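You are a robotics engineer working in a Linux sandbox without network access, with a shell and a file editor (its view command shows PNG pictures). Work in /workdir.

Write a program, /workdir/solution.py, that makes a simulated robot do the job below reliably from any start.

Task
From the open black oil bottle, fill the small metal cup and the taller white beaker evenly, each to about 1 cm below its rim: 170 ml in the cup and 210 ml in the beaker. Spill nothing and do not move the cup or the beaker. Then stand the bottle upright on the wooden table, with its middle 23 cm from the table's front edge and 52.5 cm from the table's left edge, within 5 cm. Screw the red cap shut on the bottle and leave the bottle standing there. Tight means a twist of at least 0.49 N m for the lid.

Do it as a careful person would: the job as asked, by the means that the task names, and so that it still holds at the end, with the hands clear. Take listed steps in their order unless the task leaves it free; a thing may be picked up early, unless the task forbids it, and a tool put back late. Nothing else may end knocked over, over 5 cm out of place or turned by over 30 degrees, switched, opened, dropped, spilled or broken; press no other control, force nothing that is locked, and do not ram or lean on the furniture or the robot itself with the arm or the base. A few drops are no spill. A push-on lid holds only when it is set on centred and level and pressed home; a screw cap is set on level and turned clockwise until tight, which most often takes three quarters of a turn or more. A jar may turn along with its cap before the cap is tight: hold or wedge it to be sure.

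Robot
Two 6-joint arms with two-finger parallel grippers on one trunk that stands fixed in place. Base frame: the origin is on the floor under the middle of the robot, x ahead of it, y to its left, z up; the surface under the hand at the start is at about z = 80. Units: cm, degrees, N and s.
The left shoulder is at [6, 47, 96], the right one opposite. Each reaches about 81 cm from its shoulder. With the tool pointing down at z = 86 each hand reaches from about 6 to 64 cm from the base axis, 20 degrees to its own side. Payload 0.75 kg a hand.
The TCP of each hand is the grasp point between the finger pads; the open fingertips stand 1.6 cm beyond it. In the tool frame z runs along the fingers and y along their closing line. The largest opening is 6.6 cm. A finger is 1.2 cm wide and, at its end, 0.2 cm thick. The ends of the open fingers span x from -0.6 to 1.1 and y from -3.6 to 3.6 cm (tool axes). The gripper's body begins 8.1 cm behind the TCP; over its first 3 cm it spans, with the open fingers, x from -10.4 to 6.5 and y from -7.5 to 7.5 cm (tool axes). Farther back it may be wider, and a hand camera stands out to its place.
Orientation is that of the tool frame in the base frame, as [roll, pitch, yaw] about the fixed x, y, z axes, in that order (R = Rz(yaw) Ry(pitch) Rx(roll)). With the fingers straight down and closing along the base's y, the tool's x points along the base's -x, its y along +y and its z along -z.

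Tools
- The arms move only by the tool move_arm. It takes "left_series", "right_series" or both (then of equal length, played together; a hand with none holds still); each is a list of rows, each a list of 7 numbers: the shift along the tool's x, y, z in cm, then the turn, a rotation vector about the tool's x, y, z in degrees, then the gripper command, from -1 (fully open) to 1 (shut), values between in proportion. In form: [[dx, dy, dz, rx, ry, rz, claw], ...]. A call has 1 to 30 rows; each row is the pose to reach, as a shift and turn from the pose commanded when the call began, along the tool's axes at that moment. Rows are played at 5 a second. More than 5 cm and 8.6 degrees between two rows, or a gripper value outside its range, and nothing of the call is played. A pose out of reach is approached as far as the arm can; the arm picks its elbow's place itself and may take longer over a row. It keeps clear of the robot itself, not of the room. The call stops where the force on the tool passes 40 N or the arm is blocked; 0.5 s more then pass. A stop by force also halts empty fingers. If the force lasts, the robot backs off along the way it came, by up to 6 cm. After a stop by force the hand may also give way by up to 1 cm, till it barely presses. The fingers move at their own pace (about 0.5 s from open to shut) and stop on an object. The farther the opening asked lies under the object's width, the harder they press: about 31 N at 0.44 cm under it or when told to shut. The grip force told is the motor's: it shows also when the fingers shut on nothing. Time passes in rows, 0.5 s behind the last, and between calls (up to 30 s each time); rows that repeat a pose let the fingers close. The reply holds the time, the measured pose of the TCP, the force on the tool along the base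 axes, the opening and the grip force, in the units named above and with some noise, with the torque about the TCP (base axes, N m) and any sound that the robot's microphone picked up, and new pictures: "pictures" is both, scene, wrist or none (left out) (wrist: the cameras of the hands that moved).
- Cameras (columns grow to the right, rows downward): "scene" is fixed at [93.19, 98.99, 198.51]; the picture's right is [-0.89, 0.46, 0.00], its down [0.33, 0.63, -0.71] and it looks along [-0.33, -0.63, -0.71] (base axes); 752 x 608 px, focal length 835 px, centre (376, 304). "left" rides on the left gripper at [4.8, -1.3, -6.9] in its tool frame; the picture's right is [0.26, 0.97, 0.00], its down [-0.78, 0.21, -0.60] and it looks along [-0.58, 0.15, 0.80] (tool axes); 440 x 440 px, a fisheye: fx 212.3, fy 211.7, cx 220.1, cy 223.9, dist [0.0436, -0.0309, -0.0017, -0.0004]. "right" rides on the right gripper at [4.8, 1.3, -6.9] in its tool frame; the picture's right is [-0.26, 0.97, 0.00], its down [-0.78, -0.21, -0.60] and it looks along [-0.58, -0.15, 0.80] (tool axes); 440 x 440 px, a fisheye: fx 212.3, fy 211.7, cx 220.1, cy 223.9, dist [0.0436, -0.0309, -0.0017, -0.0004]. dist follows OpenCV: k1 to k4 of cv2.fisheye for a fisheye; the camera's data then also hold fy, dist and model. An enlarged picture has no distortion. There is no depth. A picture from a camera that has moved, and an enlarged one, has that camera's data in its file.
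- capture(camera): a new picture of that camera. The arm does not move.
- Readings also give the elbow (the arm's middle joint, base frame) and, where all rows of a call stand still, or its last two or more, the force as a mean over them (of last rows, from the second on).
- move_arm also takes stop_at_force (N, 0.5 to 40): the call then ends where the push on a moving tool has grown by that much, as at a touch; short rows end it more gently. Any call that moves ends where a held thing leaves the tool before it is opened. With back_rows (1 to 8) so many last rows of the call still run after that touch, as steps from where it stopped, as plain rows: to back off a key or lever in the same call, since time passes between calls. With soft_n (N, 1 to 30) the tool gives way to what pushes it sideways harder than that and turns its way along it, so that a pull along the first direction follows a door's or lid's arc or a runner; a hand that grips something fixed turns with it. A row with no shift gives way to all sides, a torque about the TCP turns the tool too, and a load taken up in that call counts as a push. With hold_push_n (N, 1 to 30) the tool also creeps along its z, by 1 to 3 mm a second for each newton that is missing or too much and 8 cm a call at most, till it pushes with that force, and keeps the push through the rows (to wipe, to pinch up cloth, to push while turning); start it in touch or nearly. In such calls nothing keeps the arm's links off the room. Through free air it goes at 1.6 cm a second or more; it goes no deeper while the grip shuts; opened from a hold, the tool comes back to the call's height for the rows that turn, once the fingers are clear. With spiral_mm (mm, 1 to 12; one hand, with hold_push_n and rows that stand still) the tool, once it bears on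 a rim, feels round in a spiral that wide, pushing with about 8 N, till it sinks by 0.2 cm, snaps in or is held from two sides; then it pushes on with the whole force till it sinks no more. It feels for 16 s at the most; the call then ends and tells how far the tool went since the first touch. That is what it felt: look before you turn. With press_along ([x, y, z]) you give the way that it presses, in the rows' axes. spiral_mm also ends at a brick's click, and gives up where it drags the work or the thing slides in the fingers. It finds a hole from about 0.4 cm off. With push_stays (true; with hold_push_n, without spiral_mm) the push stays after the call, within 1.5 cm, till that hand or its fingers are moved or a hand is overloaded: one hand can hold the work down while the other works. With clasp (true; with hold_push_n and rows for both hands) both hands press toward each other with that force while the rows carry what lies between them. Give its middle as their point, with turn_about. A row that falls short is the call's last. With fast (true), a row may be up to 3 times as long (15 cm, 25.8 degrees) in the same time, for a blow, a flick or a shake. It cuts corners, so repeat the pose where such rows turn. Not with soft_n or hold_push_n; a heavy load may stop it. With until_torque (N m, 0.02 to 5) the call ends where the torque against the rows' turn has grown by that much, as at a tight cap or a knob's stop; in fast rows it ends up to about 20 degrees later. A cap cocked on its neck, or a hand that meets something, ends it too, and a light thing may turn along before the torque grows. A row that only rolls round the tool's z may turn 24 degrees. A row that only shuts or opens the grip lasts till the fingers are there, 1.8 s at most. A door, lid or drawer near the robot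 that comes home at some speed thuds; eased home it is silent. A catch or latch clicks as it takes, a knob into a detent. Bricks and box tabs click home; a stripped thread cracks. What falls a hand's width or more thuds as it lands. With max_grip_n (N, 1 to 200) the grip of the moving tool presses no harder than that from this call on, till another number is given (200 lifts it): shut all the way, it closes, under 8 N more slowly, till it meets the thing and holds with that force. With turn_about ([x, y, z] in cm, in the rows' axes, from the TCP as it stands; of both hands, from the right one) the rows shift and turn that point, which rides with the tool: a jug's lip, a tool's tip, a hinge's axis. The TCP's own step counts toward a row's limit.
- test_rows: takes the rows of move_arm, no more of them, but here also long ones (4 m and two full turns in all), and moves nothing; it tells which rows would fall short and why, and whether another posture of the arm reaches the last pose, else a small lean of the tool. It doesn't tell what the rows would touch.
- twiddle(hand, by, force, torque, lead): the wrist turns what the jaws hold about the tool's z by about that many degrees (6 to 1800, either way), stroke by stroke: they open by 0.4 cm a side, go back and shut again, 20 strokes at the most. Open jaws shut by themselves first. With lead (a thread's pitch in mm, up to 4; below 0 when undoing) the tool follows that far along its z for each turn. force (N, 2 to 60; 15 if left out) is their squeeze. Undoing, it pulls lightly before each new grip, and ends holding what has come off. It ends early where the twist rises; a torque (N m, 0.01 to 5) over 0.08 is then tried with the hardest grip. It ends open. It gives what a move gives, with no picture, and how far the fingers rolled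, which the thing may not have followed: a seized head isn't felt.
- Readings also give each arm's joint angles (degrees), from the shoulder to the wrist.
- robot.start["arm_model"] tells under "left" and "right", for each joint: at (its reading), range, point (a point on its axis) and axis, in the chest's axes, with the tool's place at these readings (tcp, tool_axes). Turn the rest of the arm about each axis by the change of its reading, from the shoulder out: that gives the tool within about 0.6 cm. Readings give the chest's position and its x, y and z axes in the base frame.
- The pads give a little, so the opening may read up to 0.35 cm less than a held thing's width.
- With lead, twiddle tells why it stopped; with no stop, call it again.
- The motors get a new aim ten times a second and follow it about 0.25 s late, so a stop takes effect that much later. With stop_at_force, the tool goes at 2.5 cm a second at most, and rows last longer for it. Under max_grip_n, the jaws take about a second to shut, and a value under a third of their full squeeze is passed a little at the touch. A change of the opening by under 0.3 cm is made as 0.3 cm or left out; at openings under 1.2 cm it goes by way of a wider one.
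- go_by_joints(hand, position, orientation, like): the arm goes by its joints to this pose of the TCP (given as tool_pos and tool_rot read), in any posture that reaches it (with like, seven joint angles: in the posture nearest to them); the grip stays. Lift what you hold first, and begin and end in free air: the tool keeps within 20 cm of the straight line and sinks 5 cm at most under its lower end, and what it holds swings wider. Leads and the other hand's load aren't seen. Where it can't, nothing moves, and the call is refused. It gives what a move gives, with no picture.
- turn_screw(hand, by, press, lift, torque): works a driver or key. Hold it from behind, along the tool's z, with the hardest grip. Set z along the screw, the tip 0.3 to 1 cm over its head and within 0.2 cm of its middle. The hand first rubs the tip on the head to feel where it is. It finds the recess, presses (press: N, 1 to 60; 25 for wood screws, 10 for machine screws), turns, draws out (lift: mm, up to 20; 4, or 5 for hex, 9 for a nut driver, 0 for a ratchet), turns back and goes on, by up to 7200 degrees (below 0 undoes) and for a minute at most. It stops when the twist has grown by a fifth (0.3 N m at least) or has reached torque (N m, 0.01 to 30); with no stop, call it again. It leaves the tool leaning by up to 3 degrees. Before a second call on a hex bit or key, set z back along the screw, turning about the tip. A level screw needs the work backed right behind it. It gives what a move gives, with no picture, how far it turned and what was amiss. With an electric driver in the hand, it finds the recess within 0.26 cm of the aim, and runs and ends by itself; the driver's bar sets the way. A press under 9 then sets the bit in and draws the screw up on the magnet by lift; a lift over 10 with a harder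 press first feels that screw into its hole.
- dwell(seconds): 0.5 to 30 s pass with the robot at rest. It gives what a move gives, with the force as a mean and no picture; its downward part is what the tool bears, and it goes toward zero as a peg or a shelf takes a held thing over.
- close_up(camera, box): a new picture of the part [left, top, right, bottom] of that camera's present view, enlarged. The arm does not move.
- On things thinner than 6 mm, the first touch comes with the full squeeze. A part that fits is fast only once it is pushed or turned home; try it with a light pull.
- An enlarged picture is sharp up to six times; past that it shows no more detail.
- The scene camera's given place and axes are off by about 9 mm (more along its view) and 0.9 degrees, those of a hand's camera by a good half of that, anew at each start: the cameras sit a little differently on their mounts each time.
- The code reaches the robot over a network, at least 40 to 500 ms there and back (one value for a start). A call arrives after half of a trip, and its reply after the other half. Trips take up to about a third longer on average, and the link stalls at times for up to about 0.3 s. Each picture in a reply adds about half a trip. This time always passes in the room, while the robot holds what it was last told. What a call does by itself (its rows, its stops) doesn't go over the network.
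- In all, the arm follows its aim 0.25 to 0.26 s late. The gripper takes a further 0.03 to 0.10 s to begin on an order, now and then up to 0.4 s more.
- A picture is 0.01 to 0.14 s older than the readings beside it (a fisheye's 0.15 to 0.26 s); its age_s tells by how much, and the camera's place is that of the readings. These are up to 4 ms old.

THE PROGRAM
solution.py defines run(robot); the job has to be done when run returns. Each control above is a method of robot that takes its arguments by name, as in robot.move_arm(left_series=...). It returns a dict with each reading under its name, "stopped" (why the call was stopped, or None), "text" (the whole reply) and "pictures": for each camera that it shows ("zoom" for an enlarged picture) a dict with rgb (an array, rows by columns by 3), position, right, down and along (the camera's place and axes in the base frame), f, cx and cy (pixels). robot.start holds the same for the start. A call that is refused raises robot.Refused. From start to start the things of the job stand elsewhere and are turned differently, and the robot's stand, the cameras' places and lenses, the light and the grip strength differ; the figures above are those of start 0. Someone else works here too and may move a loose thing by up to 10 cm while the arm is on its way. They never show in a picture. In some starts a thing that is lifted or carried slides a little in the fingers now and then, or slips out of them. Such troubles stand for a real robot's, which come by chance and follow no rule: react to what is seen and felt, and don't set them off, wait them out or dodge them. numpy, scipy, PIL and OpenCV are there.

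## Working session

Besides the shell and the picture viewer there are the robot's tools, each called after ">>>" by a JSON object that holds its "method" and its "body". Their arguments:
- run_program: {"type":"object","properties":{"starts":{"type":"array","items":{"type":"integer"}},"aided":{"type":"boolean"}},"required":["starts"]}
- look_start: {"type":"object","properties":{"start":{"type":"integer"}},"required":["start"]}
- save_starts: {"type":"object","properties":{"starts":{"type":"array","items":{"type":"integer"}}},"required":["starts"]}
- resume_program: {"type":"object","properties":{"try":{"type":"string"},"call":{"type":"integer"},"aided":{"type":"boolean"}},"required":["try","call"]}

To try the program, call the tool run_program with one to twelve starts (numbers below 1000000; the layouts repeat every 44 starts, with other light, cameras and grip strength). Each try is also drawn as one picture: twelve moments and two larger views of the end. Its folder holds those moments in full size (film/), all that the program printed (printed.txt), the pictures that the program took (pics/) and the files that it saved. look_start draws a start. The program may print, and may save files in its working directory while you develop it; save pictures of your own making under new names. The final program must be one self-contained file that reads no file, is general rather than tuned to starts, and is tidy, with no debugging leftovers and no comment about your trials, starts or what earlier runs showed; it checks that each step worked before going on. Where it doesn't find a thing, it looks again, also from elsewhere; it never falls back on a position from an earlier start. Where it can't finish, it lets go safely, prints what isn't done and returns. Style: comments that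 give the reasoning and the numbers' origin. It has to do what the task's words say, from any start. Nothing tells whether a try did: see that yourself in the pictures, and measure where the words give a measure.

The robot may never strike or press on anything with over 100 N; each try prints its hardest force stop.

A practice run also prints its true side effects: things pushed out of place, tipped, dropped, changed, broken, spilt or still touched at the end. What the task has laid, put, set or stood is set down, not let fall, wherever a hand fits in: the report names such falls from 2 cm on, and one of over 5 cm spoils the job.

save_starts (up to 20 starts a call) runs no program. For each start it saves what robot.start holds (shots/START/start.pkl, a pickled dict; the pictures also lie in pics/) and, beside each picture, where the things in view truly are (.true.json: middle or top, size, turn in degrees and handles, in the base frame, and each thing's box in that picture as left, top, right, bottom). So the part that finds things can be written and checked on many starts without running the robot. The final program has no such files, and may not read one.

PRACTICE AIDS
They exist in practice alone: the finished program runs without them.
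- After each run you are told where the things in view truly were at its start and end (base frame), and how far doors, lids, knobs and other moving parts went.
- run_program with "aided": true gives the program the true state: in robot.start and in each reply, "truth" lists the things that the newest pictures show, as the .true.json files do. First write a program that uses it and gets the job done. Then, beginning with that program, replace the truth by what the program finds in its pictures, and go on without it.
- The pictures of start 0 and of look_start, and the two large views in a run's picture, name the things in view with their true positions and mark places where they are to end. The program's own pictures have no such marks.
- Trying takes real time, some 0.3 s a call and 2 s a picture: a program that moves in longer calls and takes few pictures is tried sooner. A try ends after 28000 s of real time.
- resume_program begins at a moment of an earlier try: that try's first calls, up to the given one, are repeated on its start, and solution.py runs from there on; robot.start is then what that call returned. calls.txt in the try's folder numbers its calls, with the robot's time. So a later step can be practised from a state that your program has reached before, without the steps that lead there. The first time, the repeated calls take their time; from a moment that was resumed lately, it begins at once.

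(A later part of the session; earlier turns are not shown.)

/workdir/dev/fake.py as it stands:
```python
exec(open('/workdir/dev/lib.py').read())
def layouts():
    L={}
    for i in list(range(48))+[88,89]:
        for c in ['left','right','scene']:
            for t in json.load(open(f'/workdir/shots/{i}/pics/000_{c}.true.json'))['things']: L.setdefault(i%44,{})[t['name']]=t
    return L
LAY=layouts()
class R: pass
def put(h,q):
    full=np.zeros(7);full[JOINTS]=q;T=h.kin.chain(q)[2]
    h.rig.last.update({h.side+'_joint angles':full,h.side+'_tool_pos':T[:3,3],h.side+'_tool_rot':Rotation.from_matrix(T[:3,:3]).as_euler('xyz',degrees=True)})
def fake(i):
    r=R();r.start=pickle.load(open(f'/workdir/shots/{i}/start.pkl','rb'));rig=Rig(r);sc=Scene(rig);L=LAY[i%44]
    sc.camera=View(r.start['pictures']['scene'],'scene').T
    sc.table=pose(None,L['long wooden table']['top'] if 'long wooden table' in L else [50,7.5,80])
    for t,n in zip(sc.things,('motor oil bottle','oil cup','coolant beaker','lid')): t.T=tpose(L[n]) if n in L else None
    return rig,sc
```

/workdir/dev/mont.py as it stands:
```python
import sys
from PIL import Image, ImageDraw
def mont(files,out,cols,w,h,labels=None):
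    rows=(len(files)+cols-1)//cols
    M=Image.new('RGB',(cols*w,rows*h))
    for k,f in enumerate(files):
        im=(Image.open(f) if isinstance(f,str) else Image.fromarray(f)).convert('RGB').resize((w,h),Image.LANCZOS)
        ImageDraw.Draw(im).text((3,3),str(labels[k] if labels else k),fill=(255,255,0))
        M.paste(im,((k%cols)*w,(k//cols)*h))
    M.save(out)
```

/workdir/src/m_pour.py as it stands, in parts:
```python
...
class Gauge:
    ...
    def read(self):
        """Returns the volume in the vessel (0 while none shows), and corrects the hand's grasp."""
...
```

```bash
cd /workdir && grep -n "^35[2-9] \|^36[0-1] " runs/034_start39/moves.txt | cut -c1-220; echo; grep -h "^\[[0-9 ]*\] [0-9]*:" runs/03[2-4]*/log.txt | cut -c1-220; echo; grep -h TEXT runs/034_start32/log.txt | cut -c1-200; grep STOP runs/034_start32/moves.txt | cut -c1-220
```

```text
388:352 r 2 q [ 49.6  33.5 115.   14.2 -60.5   0.2] cmd-q [ 0.8 -1.3 -0.3 -1.1 -0.2 -1.9] F [1.4, 3.5, -3.3] M [-0.03, -0.06, 0.1] op 6.59 
389:353 r 19 q [ 52.2  24.8 135.1  16.3 -71.8   1.5] cmd-q [ 0.9 -1.4 -0.3 -1.2 -0.1 -2.3] F [0.4, 1.6, -6.3] M [0.23, -0.33, -0.04] op 6.59 
391:354 r 11 q [ 42.5   7.  129.   21.2 -42.8   3.8] cmd-q [ 1.8 -1.3 -0.9  0.  -0.1 -3. ] F [0.3, -0.5, -0.1] M [-0.19, 0.32, 0.1] op 6.59 
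393:356 r 29 q [ 34.4  -1.4 112.6   2.6  -2.1  21.7] cmd-q None F [1.0, 0.2, -8.5] M [0.16, -0.34, -0.03] op 6.59 
395:357 r 27 q [ 34.2  -3.  113.1  -1.8  -2.4  25.9] cmd-q None F [-8.8, -6.0, -4.6] M [0.28, -0.3, -0.02] op 6.59 
397:358 r 27 q [ 33.4  -4.1 114.8 -13.3  -4.   39. ] cmd-q None F [-10.2, -7.2, -3.3] M [0.27, -0.24, 0.06] op 6.59 
399:359 r 27 q [ 33.3  -4.2 114.8 -18.7  -4.1  44.1] cmd-q None F [-9.2, -7.0, -4.1] M [0.29, -0.27, 0.11] op 6.59 
401:360 r 27 q [ 33.4  -4.2 114.8 -12.   -4.2  37.5] cmd-q None F [-10.4, -6.6, -4.3] M [0.23, -0.28, 0.05] op 6.59 
403:361 r 27 q [ 33.5  -4.1 114.7 -11.6  -3.9  36.9] cmd-q None F [-10.3, -7.4, -4.5] M [0.26, -0.23, 0.05] op 6.59 

[306 438] 14:0.07/-0.03 27:0.13/0.24 40:-0.11/-0.26 54:0.08/0.29 68:0.10/0.37 l tcp [ 40.44   0.97 102.97] op 3.78 33.0 [40.4, 0.1, 101.8] 67.0 1 True 
[315 460] 81:0.02/0.01 94:0.14/0.23 108:0.06/0.06 122:0.15/0.31 135:0.07/0.15 l tcp [ 40.32   0.88 103.  ] op 3.84 33.1 [40.3, 0.2, 101.7] 0.0 1 True 
[324 483] 148:-0.05/-0.08 162:0.00/0.1 176:0.01/0.15 189:0.14/0.36 202:0.11/0.39 l tcp [ 40.29   0.9  102.93] op 3.81 33.3 [40.3, 0.2, 101.7] -68.0 1 True 
[333 506] 216:0.04/0.04 230:0.00/-0.09 243:0.10/0.25 256:0.45/0.81 270:0.74/0.8 l tcp [ 40.62   0.9  102.85] op 3.78 32.8 [40.6, 0.2, 101.6] -133.0 1 True 
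[340 523] 284:0.65/0.58 297:0.45/0.33 310:0.45/0.33 l tcp [ 40.16   0.53 103.05] op 3.53 30.0 [40.2, 0.8, 101.7] -134.0 3 True 
[289 454] 15:-0.05/-0.16 30:-0.11/-0.04 45:-0.02/0.05 60:-0.03/0.16 75:-0.04/0.07 90:-0.01/0.06 l tcp [ 41.81   2.85 102.7 ] op 3.78 32.3 [43.2, 2.5, 101.8] 113.0 0 True 
[301 484] 105:0.09/-0.1 120:-0.05/-0.13 135:0.05/0.03 150:-0.01/-0.07 165:0.05/0.22 180:-0.02/0.13 l tcp [ 41.79   2.88 102.47] op 3.83 31.6 [43.2, 2.5, 101.7] 24.0 0 True 
[313 513] 195:0.12/-0.09 210:0.06/-0.03 225:0.02/0.05 240:0.00/-0.12 255:0.32/0.36 270:0.73/1.01 l tcp [ 41.99   2.81 102.46] op 3.81 32.3 [43.4, 2.4, 101.6] -64.0 1 True 
[318 526] 285:0.97/1.31 l tcp [ 41.35   2.75 102.5 ] op 3.78 31.2 [43.5, 2.5, 101.6] -68.0 1 True 
[307 452] 15:-0.11/0.26 30:-0.08/0.15 45:-0.08/0.03 60:-0.18/-0.14 75:-0.26/-0.19 90:0.07/0.23 l tcp [ 41.67   7.44 102.97] op 3.77 32.6 [42.7, 7.6, 101.8] 87.0 1 True 
[317 478] 105:-0.13/0.26 120:0.00/-0.06 135:0.02/-0.05 150:-0.01/0.03 165:0.00/0.05 180:0.03/0.18 l tcp [ 41.7    7.4  102.93] op 3.84 33.6 [42.7, 7.5, 101.7] -3.0 1 True 
[327 504] 195:0.06/-0.2 210:-0.01/0.03 225:-0.05/0.07 240:-0.04/0.07 255:0.40/0.72 270:0.56/0.76 l tcp [ 41.83   7.35 102.96] op 3.77 32.5 [42.8, 7.6, 101.6] -90.0 0 True 
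[333 519] 285:0.57/0.78 300:0.43/0.37 l tcp [ 41.87   7.32 103.18] op 3.76 29.8 [42.5, 7.9, 101.6] -93.0 1 True 
[290 369] 15:-0.10/-0.17 30:-0.21/-0.09 45:-0.26/-0.09 60:-0.06/-0.04 75:-0.14/-0.08 90:-0.07/-0.18 l tcp [ 42.34  -1.05 102.94] op 3.78 33.2 [42.8, -2.4, 101.8] 82.0 0 True 
[302 396] 105:-0.01/0.0 120:0.08/-0.03 135:0.00/0.0 150:-0.01/-0.18 165:0.03/-0.19 180:0.01/-0.2 l tcp [ 42.36  -1.05 102.76] op 3.84 32.9 [42.9, -2.5, 101.7] -8.0 1 True 
[314 424] 195:-0.16/-0.06 210:-0.25/0.13 225:-0.24/-0.02 240:-0.20/-0.07 255:-0.14/-0.16 270:0.08/0.6 l tcp [ 42.48  -1.04 102.84] op 3.78 32.6 [43.0, -2.5, 101.6] -97.0 0 True 
[322 444] 285:0.48/0.72 300:0.46/0.87 315:0.64/0.81 330:0.66/1.02 l tcp [ 42.47  -1.03 103.03] op 3.78 30.7 [42.9, -2.1, 101.7] -114.0 2 True 
[280 458] 15:0.02/-0.03 30:0.08/0.07 45:0.08/0.12 60:0.03/0.07 75:0.02/0.04 l tcp [ 40.48  -1.52 103.12] op 3.85 32.9 [42.8, -2.2, 101.8] 135.0 0 True 
[291 486] 90:0.06/0.07 105:-0.03/0.1 120:0.05/0.08 135:0.07/0.22 150:-0.06/0.16 l tcp [ 40.5   -1.66 103.64] op 3.85 33.1 [42.8, -2.2, 101.7] 60.0 1 True 
[302 514] 165:0.03/0.02 180:0.01/-0.03 195:0.05/0.07 210:0.06/0.18 225:-0.02/0.18 l tcp [ 40.54  -1.61 103.34] op 3.81 32.8 [42.8, -2.2, 101.6] -15.0 0 True 
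[313 542] 240:0.05/-0.06 255:0.33/0.53 270:0.78/0.8 285:0.65/0.72 300:0.88/1.18 l tcp [ 40.86  -1.47 103.44] op 3.81 32.9 [43.1, -2.4, 101.6] -60.0 0 True 
[344 612] 315:0.27/0.56 330:0.26/0.42 345:0.44/0.53 360:0.10/0.29 15:0.77/0.71 30:0.40/0.65 45:0.61/0.64 60:0.55/0.67 l tcp [ 41.54  -3.2  103.  ] op 3.51 27.8 [43.4, -2.7, 101.6] -61.0 0 True 

[136 160]    TEXT move_arm stopped in row 7 (right hand): the force on the tool passed its limit at 40 N (the readings are from after the stop); the commanded pose is now the measured one []
[250 309]    TEXT move_arm stopped in row 5 (left hand): the force on the tool passed its limit at 40 N (the readings are from after the stop); the commanded pose is now the measured one []
[252 311]    TEXT move_arm stopped in row 6 (left hand): the force on the tool passed its limit at 40 N (the readings are from after the stop); the commanded pose is now the measured one []
[254 314]    TEXT move_arm stopped in row 5 (left hand): the force on the tool passed its limit at 40 N (the readings are from after the stop); the commanded pose is now the measured one []
[256 316]    TEXT move_arm stopped in row 5 (left hand): the force on the tool passed its limit at 40 N (the readings are from after the stop); the commanded pose is now the measured one []
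[258 319]    TEXT move_arm stopped in row 6 (left hand): the force on the tool passed its limit at 40 N (the readings are from after the stop); the commanded pose is now the measured one []
[272 335]    TEXT move_arm stopped in row 4 (left hand): the force on the tool passed its limit at 40 N (the readings are from after the stop); the commanded pose is now the measured one []
[276 341]    TEXT move_arm stopped in row 4 (left hand): the force on the tool passed its limit at 40 N (the readings are from after the stop); the commanded pose is now the measured one []
136 r 26 q [  17.9   57.    41.   100.1   43.8 -100.4] cmd-q [ 4.6 -9.7 21.9 20.1  1.  17.8] F [-11.1, -3.6, -1.4] M [0.11, 0.07, -0.2] op 5.71 STOP
250 l 5 q [ 61.4  42.8  30.8 -25.2  83.7  52.6] cmd-q [ 0.  -2.2 -0.3 -0.2  0.   0. ] F [4.8, -9.1, 5.1] M [0.14, -0.07, 0.05] op 3.78 STOP
252 l 7 q [ 61.3  42.4  31.7 -24.8  83.2  52.9] cmd-q [ 0.1 -2.4  0.4 -0.6 -0.4  0.3] F [5.3, -10.3, 5.4] M [0.27, 0.09, 0.2] op 3.78 STOP
254 l 6 q [ 61.3  41.4  34.3 -25.   81.4  53.6] cmd-q [ 0.1 -1.7 -0.9 -0.5  0.6  0. ] F [10.0, -19.0, 8.8] M [0.31, 0.09, 0.13] op 3.78 STOP
256 l 5 q [ 61.3  41.1  35.7 -25.1  80.9  53.9] cmd-q [ 0.1 -1.7 -1.2 -0.4  0.4  0.1] F [10.2, -19.8, 9.1] M [0.3, 0.08, 0.12] op 3.78 STOP
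258 l 6 q [ 61.3  40.9  36.6 -25.3  80.1  54.4] cmd-q [ 0.1 -1.9 -0.6 -0.3  0.2  0.1] F [-2.2, 5.0, -3.8] M [-0.23, -0.14, -0.1] op 3.78 STOP
272 l 4 q [ 61.3  41.2  33.7 -25.   82.4  53. ] cmd-q [ 0.1 -0.8 -2.  -0.3  0.9 -0.2] F [7.9, -16.9, 8.2] M [0.32, 0.08, 0.13] op 3.78 STOP
276 l 4 q [ 61.4  41.2  35.7 -25.3  81.   54.2] cmd-q [-0.1 -1.7 -0.3 -0.3  0.  -0.1] F [9.0, -18.5, 10.0] M [0.31, 0.06, 0.1] op 3.78 STOP
```

```bash
cd /workdir && awk -F'[][ ]+' '$2>=243' runs/034_start32/log.txt | cut -c1-200 | head -50; sed -n '/^24[7-9] /,/^29[0-9] /p' runs/034_start32/moves.txt | cut -c1-200 | head -90
```

```text
[243 297] saved stood 243
[243 297] stroke 13 54.67590976622171
[243 297] travel left 0 27 [ 62.  44.  27. -28.  86.  50.]
[249 306] mouth 0.96 0.75 [-0.03 -0.09  0.37] cap 1.00 0.69 [-0.1 -0.  -0.2  0.1]
[250 309]    TEXT move_arm stopped in row 5 (left hand): the force on the tool passed its limit at 40 N (the readings are from after the stop); the commanded pose is now the measured one []
[252 311]    TEXT move_arm stopped in row 6 (left hand): the force on the tool passed its limit at 40 N (the readings are from after the stop); the commanded pose is now the measured one []
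[254 314]    TEXT move_arm stopped in row 5 (left hand): the force on the tool passed its limit at 40 N (the readings are from after the stop); the commanded pose is now the measured one []
[256 316]    TEXT move_arm stopped in row 5 (left hand): the force on the tool passed its limit at 40 N (the readings are from after the stop); the commanded pose is now the measured one []
[257 317] close [-0.04 -0.09  0.13] l tcp [ 41.82  -1.4  105.29] op 3.78 33.0 [42.6, -2.5, 104.1] 172.0 1 True 
[258 319]    TEXT move_arm stopped in row 6 (left hand): the force on the tool passed its limit at 40 N (the readings are from after the stop); the commanded pose is now the measured one []
[260 322] sunk -0.38 [0.02 0.08] l tcp [ 41.88  -1.22 105.54] op 3.78 32.7 [42.7, -2.3, 104.3] 172.0 1 True 
[263 323] mouth 1.0 1.0 [-0.05 -0.09  0.4 ] cap 1.00 0.68 [-0.1  0.  -0.2 -0.1]
[268 328] mouth 1.0 0.85 [-0.06 -0.07  0.4 ] cap 1.00 0.69 [-0.1 -0.  -0.2 -0. ]
[272 335]    TEXT move_arm stopped in row 4 (left hand): the force on the tool passed its limit at 40 N (the readings are from after the stop); the commanded pose is now the measured one []
[276 341]    TEXT move_arm stopped in row 4 (left hand): the force on the tool passed its limit at 40 N (the readings are from after the stop); the commanded pose is now the measured one []
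[277 342] close [-0.1   0.01 -0.16] l tcp [ 41.75  -1.28 105.04] op 3.78 32.9 [42.6, -2.4, 103.8] 172.0 0 True 
[284 353] sunk 2.11 [ 0.17 -0.02] l tcp [ 42.02  -1.3  103.1 ] op 3.78 33.6 [42.9, -2.4, 101.9] 172.0 2 True 
[290 369] 15:-0.10/-0.17 30:-0.21/-0.09 45:-0.26/-0.09 60:-0.06/-0.04 75:-0.14/-0.08 90:-0.07/-0.18 l tcp [ 42.34  -1.05 102.94] op 3.78 33.2 [42.8, -2.4, 101.8] 82.0 0 True 
[302 396] 105:-0.01/0.0 120:0.08/-0.03 135:0.00/0.0 150:-0.01/-0.18 165:0.03/-0.19 180:0.01/-0.2 l tcp [ 42.36  -1.05 102.76] op 3.84 32.9 [42.9, -2.5, 101.7] -8.0 1 True 
[314 424] 195:-0.16/-0.06 210:-0.25/0.13 225:-0.24/-0.02 240:-0.20/-0.07 255:-0.14/-0.16 270:0.08/0.6 l tcp [ 42.48  -1.04 102.84] op 3.78 32.6 [43.0, -2.5, 101.6] -97.0 0 True 
[322 444] 285:0.48/0.72 300:0.46/0.87 315:0.64/0.81 330:0.66/1.02 l tcp [ 42.47  -1.03 103.03] op 3.78 30.7 [42.9, -2.1, 101.7] -114.0 2 True 
[325 450] travel left 0 22 [ -5. -14.  86.   0.  88.   0.]
[330 460]    TRUTH moved lid [42.8, -2.1, 101.7] [43.1, -2.7, 101.5] -113.0 0 [array([43., -2., 93.]), array([ 39.,  51., 118.])]
[331 464] travel right 0 24 [ -5. -14.  86.   0.  88.   0.]
[339 474] MEASURE cup depth 0.77 V 172 (match 0.97 seen 1.00) beaker depth 1.22 V 211 (match 0.99 seen 1.00)
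[339 474] END []
```

```bash
cd /workdir && grep -n -A1 "^2[4-8][0-9] " runs/034_start32/moves.txt | cut -c1-190 | grep -v '^--' | head -80; cat runs/034_start32/printed.txt | tail -5; ls runs/034_start32
```

```text
220:240 r 1 q [  29.3   47.4   82.1  101.7   80.2 -132.5] cmd-q [-0.  -1.5 -0.3  0.3  0.3 -0. ] F [-0.7, -1.0, -1.3] M [-0.22, -0.01, -0.3] op 5.71 
221:241 r 2 q [  29.3   47.5   82.   101.8   80.5 -132.5] cmd-q [ 0.  -1.6 -0.3  0.2  0.   0. ] F [-0.8, -0.7, -0.7] M [-0.34, -0.08, -0.12] op 6.61 
222:242 r 4 q [  29.3   47.4   82.1  101.8   80.4 -132.5] cmd-q [ 0.  -1.5 -0.3  0.2  0.1  0.1] F [-1.8, -0.6, 0.1] M [-0.01, 0.07, -0.16] op 5.71 
223:244 l 30 q [ 59.4  41.1  30.  -24.   85.7  50. ] cmd-q [ 0.1  0.4 -2.1 -0.4  0.4 -0.1] F [-15.5, 27.5, -12.7] M [-0.19, -0.01, -0.13] op 3.78 
224:245 l 7 q [ 61.3  44.3  27.8 -25.1  85.9  51.2] cmd-q [ 0.  -2.3 -1.2 -0.1  0.4 -0. ] F [17.3, -31.8, 10.9] M [0.21, 0.2, 0.07] op 3.78 
225-     miss [-0.04 -0.56 -0.81  0.    0.47 -0.04] [ 1.  1. -1. -1.  1.  1.] [[0.1, -0.2, -0.0, 0.1, 0.0, 0.0], [0.0, 0.0, 0.0, 0.1, 0.1, 0.0]] 1.63
226:250 l 5 q [ 61.4  42.8  30.8 -25.2  83.7  52.6] cmd-q [ 0.  -2.2 -0.3 -0.2  0.   0. ] F [4.8, -9.1, 5.1] M [0.14, -0.07, 0.05] op 3.78 STOP
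227-     miss [-0.04 -0.18  1.21 -0.27 -0.64  0.09] [ 1. -1.  1. -1. -1.  1.] [[0.1, -0.2, -0.7, 0.1, 0.2, 0.0], [-0.0, -0.4, -0.2, 0.1, 0.4, 0.0]] 1.63
228:252 l 7 q [ 61.3  42.4  31.7 -24.8  83.2  52.9] cmd-q [ 0.1 -2.4  0.4 -0.6 -0.4  0.3] F [5.3, -10.3, 5.4] M [0.27, 0.09, 0.2] op 3.78 STOP
229-     miss [ 0.06 -0.23  1.27 -0.71 -0.74  0.42] [-1. -1.  1. -1. -1.  1.] [[0.1, -0.2, -0.7, 0.1, 0.2, 0.0], [-0.0, -0.4, -0.2, 0.1, 0.4, 0.0]] 1.63
230:254 l 6 q [ 61.3  41.4  34.3 -25.   81.4  53.6] cmd-q [ 0.1 -1.7 -0.9 -0.5  0.6  0. ] F [10.0, -19.0, 8.8] M [0.31, 0.09, 0.13] op 3.78 STOP
231-     miss [ 0.06  0.18  0.36 -0.56  0.09  0.09] [ 1. -1.  1. -1. -1.  1.] [[0.1, -0.2, -0.7, 0.1, 0.2, 0.0], [-0.0, -0.4, -0.2, 0.1, 0.4, 0.0]] 1.62
232:256 l 5 q [ 61.3  41.1  35.7 -25.1  80.9  53.9] cmd-q [ 0.1 -1.7 -1.2 -0.4  0.4  0.1] F [10.2, -19.8, 9.1] M [0.3, 0.08, 0.12] op 3.78 STOP
233-     miss [ 0.06  0.28 -0.24 -0.45  0.44 -0.01] [ 1. -1.  1. -1. -1.  1.] [[0.1, -0.2, -0.7, 0.1, 0.2, 0.0], [-0.0, -0.4, -0.2, 0.1, 0.4, 0.0]] 1.62
234:258 l 6 q [ 61.3  40.9  36.6 -25.3  80.1  54.4] cmd-q [ 0.1 -1.9 -0.6 -0.3  0.2  0.1] F [-2.2, 5.0, -3.8] M [-0.23, -0.14, -0.1] op 3.78 STOP
235-     miss [ 0.06 -0.05  1.08 -0.51 -0.62  0.39] [ 1. -1.  1. -1. -1.  1.] [[0.1, -0.2, -0.7, 0.1, 0.2, 0.0], [-0.0, -0.4, -0.2, 0.1, 0.4, 0.0]] 1.62
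236:260 l 7 q [ 61.3  40.3  36.6 -25.5  80.2  54.6] cmd-q [ 0.1 -1.7  0.7 -0.2 -0.8  0.4] F [-12.4, 23.4, -12.5] M [-0.22, -0.15, -0.08] op 3.78 
237-     miss [ 0.06  0.28  1.6  -0.12 -0.93  0.43] [ 1. -1.  1. -1. -1.  1.] [[0.1, -0.2, -0.7, 0.1, 0.2, 0.0], [-0.0, -0.4, -0.2, 0.1, 0.4, 0.0]] 1.62
238:261 l 5 q [ 61.3  42.1  29.3 -24.9  84.8  52. ] cmd-q [ 0.1 -1.6  1.3 -0.5 -1.   0.6] F [-0.4, 2.0, 1.5] M [0.13, 0.24, 0.07] op 3.78 
239-     miss [ 0.04  0.35  2.12 -0.39 -1.19  0.63] [ 1.  1. -1.  1.  1. -1.] [[0.1, -0.2, -0.7, 0.1, 0.2, 0.0], [-0.0, -0.4, -0.2, 0.1, 0.4, 0.0]] 1.63
240:264 l 6 q [ 61.4  42.2  31.  -25.1  84.2  52.7] cmd-q [ 0.  -1.4 -1.1 -0.1  0.1 -0.3] F [-8.3, 17.7, -12.1] M [-0.26, -0.01, -0.15] op 3.78 
241-     miss [-0.    0.55 -0.3   0.03 -0.09 -0.27] [ 0.  1.  1. -1. -1.  1.] [[0.1, -0.2, -0.7, 0.1, 0.2, 0.0], [-0.0, -0.4, -0.2, 0.1, 0.4, 0.0]] 1.63
242:265 l 4 q [ 61.3  42.4  31.2 -25.   83.8  52.4] cmd-q [ 0.1 -1.4 -1.5 -0.1  0.4 -0.1] F [6.5, -12.8, 2.6] M [0.08, -0.05, 0.05] op 3.78 
243-     miss [ 0.05  0.35 -0.48 -0.06  0.28  0.02] [-0.  1. -1.  1. -1. -1.] [[0.1, -0.2, -0.7, 0.2, 0.1, -0.0], [-0.0, -0.0, -0.5, 0.1, 0.4, -0.2]] 1.63
244:266 l 4 q [ 61.4  42.3  30.9 -25.   84.   52.5] cmd-q [ 0.  -1.1 -1.2 -0.1  0.3 -0.2] F [11.0, -17.9, 9.2] M [0.2, 0.26, 0.09] op 3.78 
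245-     miss [-0.01  0.46 -0.17 -0.02  0.09 -0.08] [ 1.  1. -1. -1.  1.  0.] [[0.1, -0.2, -0.8, 0.2, 0.3, -0.0], [-0.0, 0.3, -0.5, 0.1, 0.4, -0.2]] 1.63
246:269 l 4 q [ 61.4  43.   30.7 -25.1  84.2  52.5] cmd-q [ 0.  -1.9 -0.6 -0.2 -0.2 -0.1] F [-0.1, 0.8, -2.6] M [0.05, 0.1, -0.01] op 3.78 
247-     miss [-0.02 -0.45  0.48 -0.1  -0.41  0.05] [ 0.  1.  1. -1. -1.  1.] [[0.1, -0.2, -0.8, 0.1, 0.3, -0.0], [-0.0, 0.6, -0.5, 0.1, 0.4, -0.2]] 1.63
248:270 l 4 q [ 61.4  42.8  31.6 -25.2  83.6  52.7] cmd-q [-0.  -1.9 -1.1 -0.1  0.2 -0.2] F [-4.9, 10.8, -9.7] M [-0.24, -0.06, -0.06] op 3.78 
249-     miss [-0.04 -0.27 -0.43  0.03  0.21 -0.15] [-0. -1.  1. -1. -1.  1.] [[0.1, -0.2, -0.5, 0.1, 0.0, -0.0], [-0.0, 0.3, -0.1, 0.1, 0.3, -0.1]] 1.63
250:271 l 5 q [ 61.3  42.5  31.7 -24.9  83.2  52.7] cmd-q [ 0.1 -1.6 -1.4 -0.4  0.7 -0.4] F [7.5, -15.3, 4.9] M [0.02, 0.07, -0.01] op 3.78 
251-     miss [ 0.03  0.07 -0.53 -0.27  0.61 -0.17] [-1. -1. -1.  1.  1. -1.] [[0.1, -0.4, -0.5, 0.1, 0.2, -0.1], [-0.0, 0.3, -0.4, 0.1, 0.3, -0.3]] 1.63
252:272 l 4 q [ 61.3  41.2  33.7 -25.   82.4  53. ] cmd-q [ 0.1 -0.8 -2.  -0.3  0.9 -0.2] F [7.9, -16.9, 8.2] M [0.32, 0.08, 0.13] op 3.78 STOP
253-     miss [ 0.02  0.85 -0.84 -0.27  0.16  0.16] [ 1. -1.  1. -1. -1.  1.] [[0.1, -0.4, -0.8, 0.1, 0.5, -0.2], [-0.0, 0.3, -0.4, 0.1, 0.7, -0.3]] 1.63
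254:274 l 6 q [ 61.3  41.7  33.3 -25.   82.7  53.3] cmd-q [ 0.1 -1.7 -0.3 -0.4 -0.2 -0.1] F [-10.5, 19.1, -11.9] M [-0.26, -0.04, -0.14] op 3.78 
255-     miss [ 0.06 -0.01  0.71 -0.28 -0.65  0.2 ] [ 1.  1.  1. -1. -1.  1.] [[0.1, -0.4, -0.8, 0.1, 0.5, -0.2], [-0.0, 0.3, -0.4, 0.1, 0.7, -0.3]] 1.62
256:275 l 5 q [ 61.4  41.7  34.3 -25.5  81.6  53.5] cmd-q [-0.  -2.   0.4 -0.1 -0.3  0.2] F [5.5, -11.5, 3.3] M [0.05, -0.07, 0.07] op 3.78 
257-     miss [-0.06 -0.36  0.85  0.11 -0.28  0.42] [ 1. -1.  1. -1. -1.  1.] [[0.1, -0.4, -0.3, -0.1, -0.0, -0.2], [-0.0, 0.3, 0.1, 0.0, 0.2, -0.1]] 1.62
258:276 l 4 q [ 61.4  41.2  35.7 -25.3  81.   54.2] cmd-q [-0.1 -1.7 -0.3 -0.3  0.  -0.1] F [9.0, -18.5, 10.0] M [0.31, 0.06, 0.1] op 3.78 STOP
259-     miss [-0.05  0.2  -0.63 -0.07  0.23 -0.29] [-1. -1.  1.  1. -1.  1.] [[0.1, -0.6, 0.4, -0.1, -0.2, 0.1], [-0.1, 0.3, 0.8, 0.0, 0.0, 0.2]] 1.62
260:278 l 5 q [ 61.3  40.6  37.6 -25.5  79.6  54.8] cmd-q [ 0.1 -1.5 -0.7 -0.1  0.4 -0.2] F [11.3, -20.6, 8.7] M [0.21, 0.23, 0.13] op 3.78 
261-     miss [ 0.1   0.36 -0.91  0.08  0.68 -0.34] [-1. -1.  1. -1. -1.  1.] [[0.1, -0.6, 0.4, -0.1, -0.2, 0.1], [-0.1, 0.3, 0.8, 0.0, 0.0, 0.2]] 1.62
262:279 l 5 q [ 61.3  40.6  38.9 -25.6  79.   55.2] cmd-q [ 0.1 -1.7 -0.6 -0.1  0.1 -0.1] F [-9.1, 17.4, -10.2] M [-0.28, -0.15, -0.12] op 3.78 
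263-     miss [ 0.08  0.08 -0.8   0.07  0.35 -0.24] [ 1.  1.  1. -0. -1.  1.] [[0.1, -0.6, 0.4, -0.1, -0.2, 0.1], [-0.1, 0.3, 0.8, 0.0, 0.0, 0.2]] 1.62
264:280 l 4 q [ 61.4  40.6  39.4 -25.8  78.5  55.6] cmd-q [-0.  -2.   0.1 -0.  -0.3 -0. ] F [8.8, -14.9, 5.1] M [0.16, 0.28, 0.07] op 3.78 
265-     miss [ 0.01 -0.23 -0.08  0.17 -0.01 -0.17] [ 1. -1.  1. -1. -1.  1.] [[0.1, -0.6, 0.4, -0.1, -0.2, 0.1], [-0.1, 0.3, 0.8, 0.0, 0.0, 0.2]] 1.62
266:281 l 4 q [ 61.3  40.   41.4 -25.6  77.1  56.3] cmd-q [ 0.  -1.6 -0.6 -0.3  0.3 -0.2] F [12.4, -23.0, 8.5] M [0.22, 0.24, 0.12] op 3.78 
267-     miss [ 0.04  0.16 -0.78 -0.11  0.58 -0.35] [ 0. -1.  1.  1. -1.  1.] [[0.1, -0.6, 0.4, -0.1, -0.2, 0.1], [-0.1, 0.3, 0.8, 0.0, 0.0, 0.2]] 1.62
268:282 l 4 q [ 61.4  39.5  42.5 -25.9  76.8  56.5] cmd-q [-0.  -1.4 -0.6 -0.1 -0.2  0. ] F [-14.5, 30.3, -15.5] M [-0.17, -0.45, -0.1] op 3.78 
269-     miss [-0.01  0.43 -0.81  0.09  0.03 -0.13] [ 1. -1.  1. -1. -1.  1.] [[0.1, -0.6, 0.4, -0.1, -0.2, 0.1], [-0.1, 0.3, 0.8, 0.0, 0.0, 0.2]] 1.62
270:283 l 5 q [ 61.3  39.3  42.7 -26.   76.2  56.5] cmd-q [ 0.  -1.4  0.3 -0.2 -0.4  0.4] F [-8.7, 18.2, -7.8] M [-0.14, -0.22, -0.03] op 3.78 
271-     miss [ 0.05  0.42  0.1   0.06 -0.13  0.28] [-0.  1.  1. -0. -1.  1.] [[0.1, -0.6, 0.4, -0.1, -0.2, 0.1], [-0.1, 0.3, 0.8, 0.0, 0.0, 0.2]] 1.62
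272:284 l 7 q [ 61.4  39.1  43.8 -26.7  74.8  57.6] cmd-q [-0.1 -1.3  0.2  0.5  0.2 -0.2] F [8.7, -15.6, 10.1] M [0.21, 0.06, 0.13] op 3.78 
273-     miss [-0.05  0.47  0.05  0.71  0.43 -0.37] [ 1.  1.  1. -1. -1.  1.] [[0.1, -0.6, 0.4, -0.1, -0.2, 0.1], [-0.1, 0.3, 0.8, 0.0, 0.0, 0.2]] 1.61
274:285 l 10 q [ 59.   31.6  57.2 -20.8  61.2  43.5] cmd-q [-0.1 -0.9 -0.2  0.  -0.2  0.5] F [-8.6, 14.9, -6.6] M [-0.11, -0.35, -0.17] op 3.78 
275-     miss [-0.05  0.85 -0.38  0.21  0.08  0.4 ] [-1. -1.  1.  1. -1. -1.] [[0.1, -0.6, 0.4, -0.1, -0.2, 0.1], [-0.1, 0.3, 0.8, 0.0, 0.0, 0.2]] 1.55
276:286 l 9 q [ 55.8  27.9  63.4 -10.4  52.8  24. ] cmd-q [-0.  -0.8 -0.5  0.1  0.1  0.4] F [-3.3, 6.5, -2.3] M [-0.19, -0.38, -0.09] op 3.78 
277-     miss [-0.03  0.93 -0.6   0.21  0.43  0.28] [-1. -1.  1.  1. -1. -1.] [[0.1, -0.6, 0.4, -0.1, -0.2, 0.1], [-0.1, 0.3, 0.8, 0.0, 0.0, 0.2]] 1.51
278:287 l 10 q [52.1 27.  65.1  3.4 49.9  0.7] cmd-q [ 0.  -0.9 -0.3  0.1  0.2  0.3] F [1.9, -2.9, 1.1] M [-0.14, -0.09, -0.09] op 3.78 
279-     miss [ 0.02  0.79 -0.48  0.11  0.52  0.14] [-1. -1.  1.  1. -1. -1.] [[0.1, -0.6, 0.4, -0.1, -0.2, 0.1], [-0.1, 0.3, 0.8, 0.0, 0.0, 0.2]] 1.5
280:288 l 10 q [ 48.5  28.7  62.2  16.9  53.8 -22.1] cmd-q [ 0.1 -1.3  0.4  0.2 -0.4 -0.2] F [5.5, -3.2, 3.5] M [-0.02, -0.05, -0.04] op 3.78 
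281-     miss [ 0.08  0.38  0.28  0.1  -0.04 -0.31] [-1.  1. -1.  1.  1. -1.] [[0.1, -0.6, 0.4, -0.1, -0.2, 0.1], [-0.1, 0.3, 0.8, 0.0, 0.0, 0.2]] 1.52
282:289 l 10 q [ 45.3  32.4  56.1  27.   62.1 -41.4] cmd-q [ 0.1 -1.2  0.1  0.1 -0.2  0. ] F [11.3, -11.8, 7.3] M [0.08, -0.03, -0.08] op 3.78 
283-     miss [ 0.09  0.52 -0.04 -0.05  0.13 -0.14] [-1.  1. -1.  1.  1. -1.] [[0.1, -0.6, 0.4, -0.1, -0.2, 0.1], [-0.1, 0.3, 0.8, 0.0, 0.0, 0.2]] 1.56
cup depth 0.77 V 172 (match 0.97 seen 1.00) beaker depth 1.22 V 211 (match 0.99 seen 1.00)
Cup and beaker are filled, and the bottle stands at its place with the cap tight.
calls.txt
ck_first_129.txt
ck_second_211.txt
ck_stood_243.txt
film
film.png
log.txt
moves.txt
pics
printed.txt
solution.py
walls.pkl
```

```bash
cd /workdir && cat dev/lib.py; grep -v "tilt " runs/034_start20/log.txt | cut -c1-220 | head -40; cat > dev/t_range.py <<'E'
exec(open('/workdir/dev/fake.py').read())
for i in list(range(48))+[88,89]:
    T={}
    for c in ['left','right','scene']:
        for t in json.load(open(f'/workdir/shots/{i}/pics/000_{c}.true.json'))['things']: T[t['name']]=t
    s=pickle.load(open(f'/workdir/shots/{i}/start.pkl','rb'))
    g=lambda n:(T[n].get('centre',T[n].get('top'))[:2] if n in T else None)
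    print(i,'table',g('long wooden table'),'cup',g('oil cup'),'beaker',g('coolant beaker'),'bottle',g('motor oil bottle'),'cam',np.round(s['pictures']['scene']['position']))
E
python3 dev/t_range.py
```

```text
import glob,pickle,json,sys,time
log=lambda *a:None
dump=log
exec(''.join(open(f).read() for f in sorted(glob.glob('/workdir/src/[a-y]_*.py'))))
from PIL import Image
sys.path.insert(0,'/workdir/dev')
from mont import mont
np.set_printoptions(suppress=True,precision=2,linewidth=200)
def load_view(path,camera=None):
    d=json.load(open(path[:-4]+'.json'));d['rgb']=np.array(Image.open(path).convert('RGB'))
    return View(d,camera or path[:-4].split('_')[-1])
def tpose(t):
    c=t['centre'];return pose(rot_z(t['yaw']),[c[0],c[1],80.0])
def bright(v,g=0.7): return np.ascontiguousarray((255*(v.rgb/255.)**g).astype(np.uint8))
def draw(im,v,shape,T,col=(0,255,0),r=1):
    p,_=shape.outline(apply(inverse(T),v.T[:3,3]),150)
    for u in v.project(apply(T,p)): cv2.circle(im,tuple(np.int32(u*16)),r*16,col,-1,cv2.LINE_AA,4)
    return im
[12 2] travel left 0 20 [ 10.   0.  94.  45.  79. -85.]
[16 14] off [-0.58 -0.48  0.  ] cam [ 82.  84. 177.] [array([-0.7,  0.1,  0.5,  1.8,  1.8,  1.6,  0.3, -0.9,  0.2]), array([ 0.3, -0.3, -0.3,  1.5,  0.2, -1.6,  0. ,  0. ,  0. ])]
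[16 14] bottle [63.14  5.15] [0.13 0.03] 0.2
[16 14] cup [ 72.58 -20.96] [0.06 0.12] 
[16 14] beaker [ 56.18 -30.84] [0.06 0.04] 
[16 14] cap [43.31  7.49] [ 0.09 -0.03] 
[18 14] holds {(10.0, 11.0): -0.01, (0.0, 12.5): 0.56, (20.0, 12.5): -0.92} []
[19 14] handover 1.14 left (30.0, 20.7) [53.1428012  -4.84772372] 42.55785444210661
[19 14] travel right 0 26 [ -5. -14.  86.   0.  88.   0.]
[21 25] travel left 0 14 [ 43.  25.  74. -39.  28.  46.]
[27 33] sight bottle 1.0 0.66 [-0.   -0.02] 0.6
[30 40] at l tcp [ 62.42   5.33 101.38] op 6.6 0.2 [63.6, 5.6, 91.1] -123.0 0 False 
[31 41] shut l tcp [ 62.47   5.37 101.46] op 3.49 33.1 [63.6, 5.6, 91.2] -123.0 0 False 
[32 43] lifted l tcp [ 62.63   5.44 102.24] op 3.3 33.1 [63.8, 5.6, 91.6] -124.0 0 True 
[33 48] carried l tcp [ 52.45  -4.62 101.8 ] op 3.3 33.0 [53.5, -4.7, 91.2] -140.0 0 True 
[35 48] track 0.78 0.79 [-0.   0.1  0.1  0.9]
[42 60] down 0.89 l tcp [ 52.27  -4.6  101.8 ] op 3.29 32.8 [53.4, -4.8, 91.2] -141.0 0 True 
[47 68] travel left 0 24 [ -5. -14.  86.   0.  88.   0.]
[52 76] holds {(10.0, 11.0): -0.01, (0.0, 12.5): 0.57, (20.0, 12.5): -0.93} [(0.83, (0.0, 12.5))]
[52 76] travel right 0 35 [ 46.  26. 127.   9. -64.  -4.]
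[60 89] sight bottle 0.8 0.69 [0.11 0.03] 0.0
[64 98] at r tcp [52.31 -5.72 92.91] op 6.6 0.2 [53.4, -4.8, 91.1] -141.0 0 False 
[65 100] shut r tcp [52.29 -5.72 92.92] op 5.69 33.3 [53.5, -4.8, 91.2] -141.0 0 False 
[66 102] lifted r tcp [52.21 -5.97 94.24] op 5.7 33.3 [53.4, -5.1, 92.5] -142.0 0 True 
[67 102] pours beaker [(1.27, 60, 1, 1.0, 2.5, 0.0), (1.27, 75, 1, 1.0, 2.5, 0.0), (1.26, 90, 1, 1.0, 2.5, 0.0), (1.25, 105, 1, 1.0, 2.5, 0.0)]
[67 102] travel right 0 11 [ 40.  18. 106.  78. -74. -54.]
[78 116] track 0.88 0.47 [ 0.3  0.3 -0.3  1.7]
[166 192] settled beaker 206.5 v 0.95 1.00 b 0.89 0.52 [-0.1  0.  -0.4  0.4] depth 1.37
[169 201] saved first 169
[170 201] pours cup [(0.63, 300, -1, 0.4, 4.5, 0.0), (-0.26, 285, -1, 0.0, 2.5, 0.28)]
[170 201] posts []
[170 201] posts []
[170 201] UNFINISHED there is no way to pour into the cup and see its level
[170 201] travel right 0 11 [ 67.  26. 105.  58. -59. -40.]
[178 209] track 0.91 0.90 [-0.2  0.2  0.2  0.9]
[184 222] down 1.02 r tcp [41.61 -3.47 92.89] op 5.69 32.8 [42.9, -2.6, 91.2] -160.0 1 True 
[189 229] travel right 0 43 [ -5. -14.  86.   0.  88.   0.]
[199 242] MEASURE cup depth 7.50 V -3 (match 0.98 seen 0.99) beaker depth 1.37 V 206 (match 0.98 seen 0.97)
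[199 242] END ['there is no way to pour into the cup and see its level; the job ended there', 'the cup holds about 0 ml instead of 170', 'the cap is not seen on the bottle']
0 table [50.0, 2.5] cup [52.8, -16.8] beaker [30.0, -23.2] bottle [36.7, 0.8] cam [ 93.  99. 199.]
1 table [50.0, -2.5] cup [68.4, -27.9] beaker [42.5, -16.7] bottle [54.9, 5.8] cam [ 90.  79. 179.]
2 table [50.0, -2.5] cup [69.6, -9.7] beaker [44.0, -18.1] bottle [63.1, 8.9] cam [ 68. -81. 172.]
3 table [50.0, 17.5] cup [46.4, -8.2] beaker [31.6, -13.2] bottle [26.9, 3.8] cam [ 75. 105. 161.]
4 table [50.0, 2.5] cup [71.6, -10.3] beaker [53.5, -12.3] bottle [62.1, 8.9] cam [ 28. -63. 185.]
5 table [50.0, 7.5] cup [48.5, -6.8] beaker [39.5, -28.5] bottle [36.0, -12.7] cam [ 75. -76. 165.]
6 table [50.0, 7.5] cup [59.2, -0.2] beaker [26.9, -10.9] bottle [47.2, 11.3] cam [ 26. -84. 162.]
7 table [55.0, 12.5] cup [55.9, 1.3] beaker [43.4, -14.6] bottle [29.4, 4.9] cam [ 87.  91. 169.]
8 table [50.0, 7.5] cup [51.9, -6.8] beaker [32.5, -20.2] bottle [33.6, 17.2] cam [ 76. -45. 194.]
9 table [50.0, 2.5] cup [54.9, -1.2] beaker [36.1, -18.9] bottle [26.6, 0.9] cam [ 67.  75. 183.]
10 table [50.0, 12.5] cup [45.2, 0.5] beaker [37.2, -19.2] bottle [37.9, 15.2] cam [ 46. -71. 176.]
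11 table [50.0, 2.5] cup [53.3, -13.3] beaker [40.3, -23.2] bottle [35.4, -14.1] cam [ 74. -63. 185.]
12 table [55.0, 2.5] cup [59.5, -18.6] beaker [37.2, -37.4] bottle [32.3, -18.6] cam [ 83. -56. 188.]
13 table [50.0, 2.5] cup [61.6, -26.0] beaker [38.0, -38.2] bottle [24.4, -13.3] cam [ 81.  94. 208.]
14 table [50.0, 7.5] cup [57.9, 4.9] beaker [45.0, -21.2] bottle [44.1, 14.9] cam [ 75. -67. 177.]
15 table [50.0, 12.5] cup [51.4, -16.9] beaker [38.9, -5.2] bottle [49.1, 5.2] cam [ 79. -41. 192.]
16 table [50.0, 12.5] cup [53.7, -11.5] beaker [29.4, -2.8] bottle [35.8, 11.3] cam [  33. -106.  189.]
17 table [50.0, 7.5] cup [50.9, -18.5] beaker [33.0, -17.6] bottle [27.7, 1.3] cam [ 76.  82. 176.]
18 table [55.0, 2.5] cup [51.4, -16.6] beaker [38.4, -37.3] bottle [38.2, -5.3] cam [ 28.  91. 166.]
19 table [50.0, 12.5] cup [57.3, -25.5] beaker [39.3, -21.7] bottle [25.5, -6.5] cam [ 65. -70. 172.]
20 table [50.0, -2.5] cup [73.1, -20.6] beaker [56.7, -30.4] bottle [63.6, 5.6] cam [ 82.  85. 177.]
21 table [50.0, 12.5] cup [58.1, -16.9] beaker [38.0, -3.2] bottle [51.0, 5.4] cam [ 79. -52. 184.]
22 table [50.0, 12.5] cup [52.9, 0.4] beaker [32.8, -5.7] bottle [35.4, 24.9] cam [ 51. -66. 180.]
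23 table [50.0, 7.5] cup [48.1, -3.3] beaker [53.8, -18.7] bottle [33.0, -5.4] cam [ 82.  94. 157.]
24 table [55.0, 12.5] cup [62.8, -20.5] beaker [33.6, -19.2] bottle [45.9, -6.7] cam [ 66. -58. 185.]
25 table [55.0, 7.5] cup [58.9, -27.1] beaker [38.4, -23.7] bottle [41.4, -9.0] cam [ 50.  80. 185.]
26 table None cup [61.9, -15.0] beaker [29.6, -13.2] bottle [49.4, 10.4] cam [ -2.  65. 195.]
27 table [50.0, 7.5] cup [68.6, -6.3] beaker [54.9, -18.8] bottle [66.8, 9.5] cam [ 29. -73. 218.]
28 table [55.0, 22.5] cup [56.5, 3.0] beaker [51.7, -8.3] bottle [31.2, 7.3] cam [ 87. -94. 180.]
29 table [50.0, -2.5] cup [55.5, -16.2] beaker [27.5, -16.2] bottle [37.3, -1.2] cam [ 87.  93. 203.]
30 table [50.0, -12.5] cup [65.8, -23.4] beaker [37.5, -29.1] bottle [25.7, -18.1] cam [ 44.  78. 178.]
31 table [55.0, 7.5] cup [66.5, -16.0] beaker [39.1, -23.7] bottle [36.9, -13.3] cam [ 85.  75. 180.]
32 table [50.0, -2.5] cup [73.4, -12.5] beaker [65.3, -24.7] bottle [44.6, -8.2] cam [ 84.  73. 217.]
33 table [50.0, 7.5] cup [56.5, -18.0] beaker [41.3, -18.3] bottle [28.1, -5.6] cam [ 86.  84. 168.]
34 table [50.0, 2.5] cup [46.6, -22.6] beaker [31.2, -28.6] bottle [50.4, -5.4] cam [ 79. -86. 156.]
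35 table [50.0, 7.5] cup [44.8, -10.7] beaker [35.8, -22.4] bottle [38.6, 13.4] cam [ 77. -57. 185.]
36 table [50.0, 7.5] cup [63.4, -10.7] beaker [35.0, -25.7] bottle [44.8, 0.8] cam [ 67.  90. 171.]
37 table [50.0, 7.5] cup [63.9, -0.5] beaker [49.8, -20.7] bottle [50.7, 4.5] cam [ 46.  74. 186.]
38 table [50.0, 2.5] cup [50.6, -17.5] beaker [32.1, -14.4] bottle [28.7, 5.4] cam [ 74.  83. 172.]
39 table [50.0, -2.5] cup [72.3, -16.2] beaker [62.3, -12.5] bottle [50.9, -5.5] cam [ 56. -87. 168.]
40 table [50.0, 7.5] cup [55.9, -15.9] beaker [43.6, -41.5] bottle [33.9, -14.6] cam [ 46.  84. 177.]
41 table [50.0, 7.5] cup [62.8, -11.1] beaker [33.5, -7.9] bottle [46.8, 1.6] cam [ 75.  90. 168.]
42 table [50.0, 2.5] cup [52.2, -20.7] beaker [40.6, -20.9] bottle [24.5, -11.0] cam [102. 131. 221.]
43 table [50.0, 2.5] cup [72.5, -12.1] beaker [40.2, -11.6] bottle [60.3, 3.4] cam [ 96.  78. 160.]
44 table [50.0, 2.5] cup [52.8, -16.8] beaker [30.0, -23.2] bottle [36.7, 0.8] cam [ 96.  98. 198.]
45 table [50.0, -2.5] cup [68.4, -27.9] beaker [42.5, -16.7] bottle [54.9, 5.8] cam [ -7.  81. 170.]
46 table [50.0, -2.5] cup [69.6, -9.7] beaker [44.0, -18.1] bottle [63.1, 8.9] cam [ 13. -56. 192.]
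47 table [50.0, 17.5] cup [46.4, -8.2] beaker [31.6, -13.2] bottle [26.9, 3.8] cam [ 84.  95. 168.]
88 table [50.0, 2.5] cup [52.8, -16.8] beaker [30.0, -23.2] bottle [36.7, 0.8] cam [ 76. 104. 202.]
89 table [50.0, -2.5] cup [68.4, -27.9] beaker [42.5, -16.7] bottle [54.9, 5.8] cam [ 27.  80. 168.]
```

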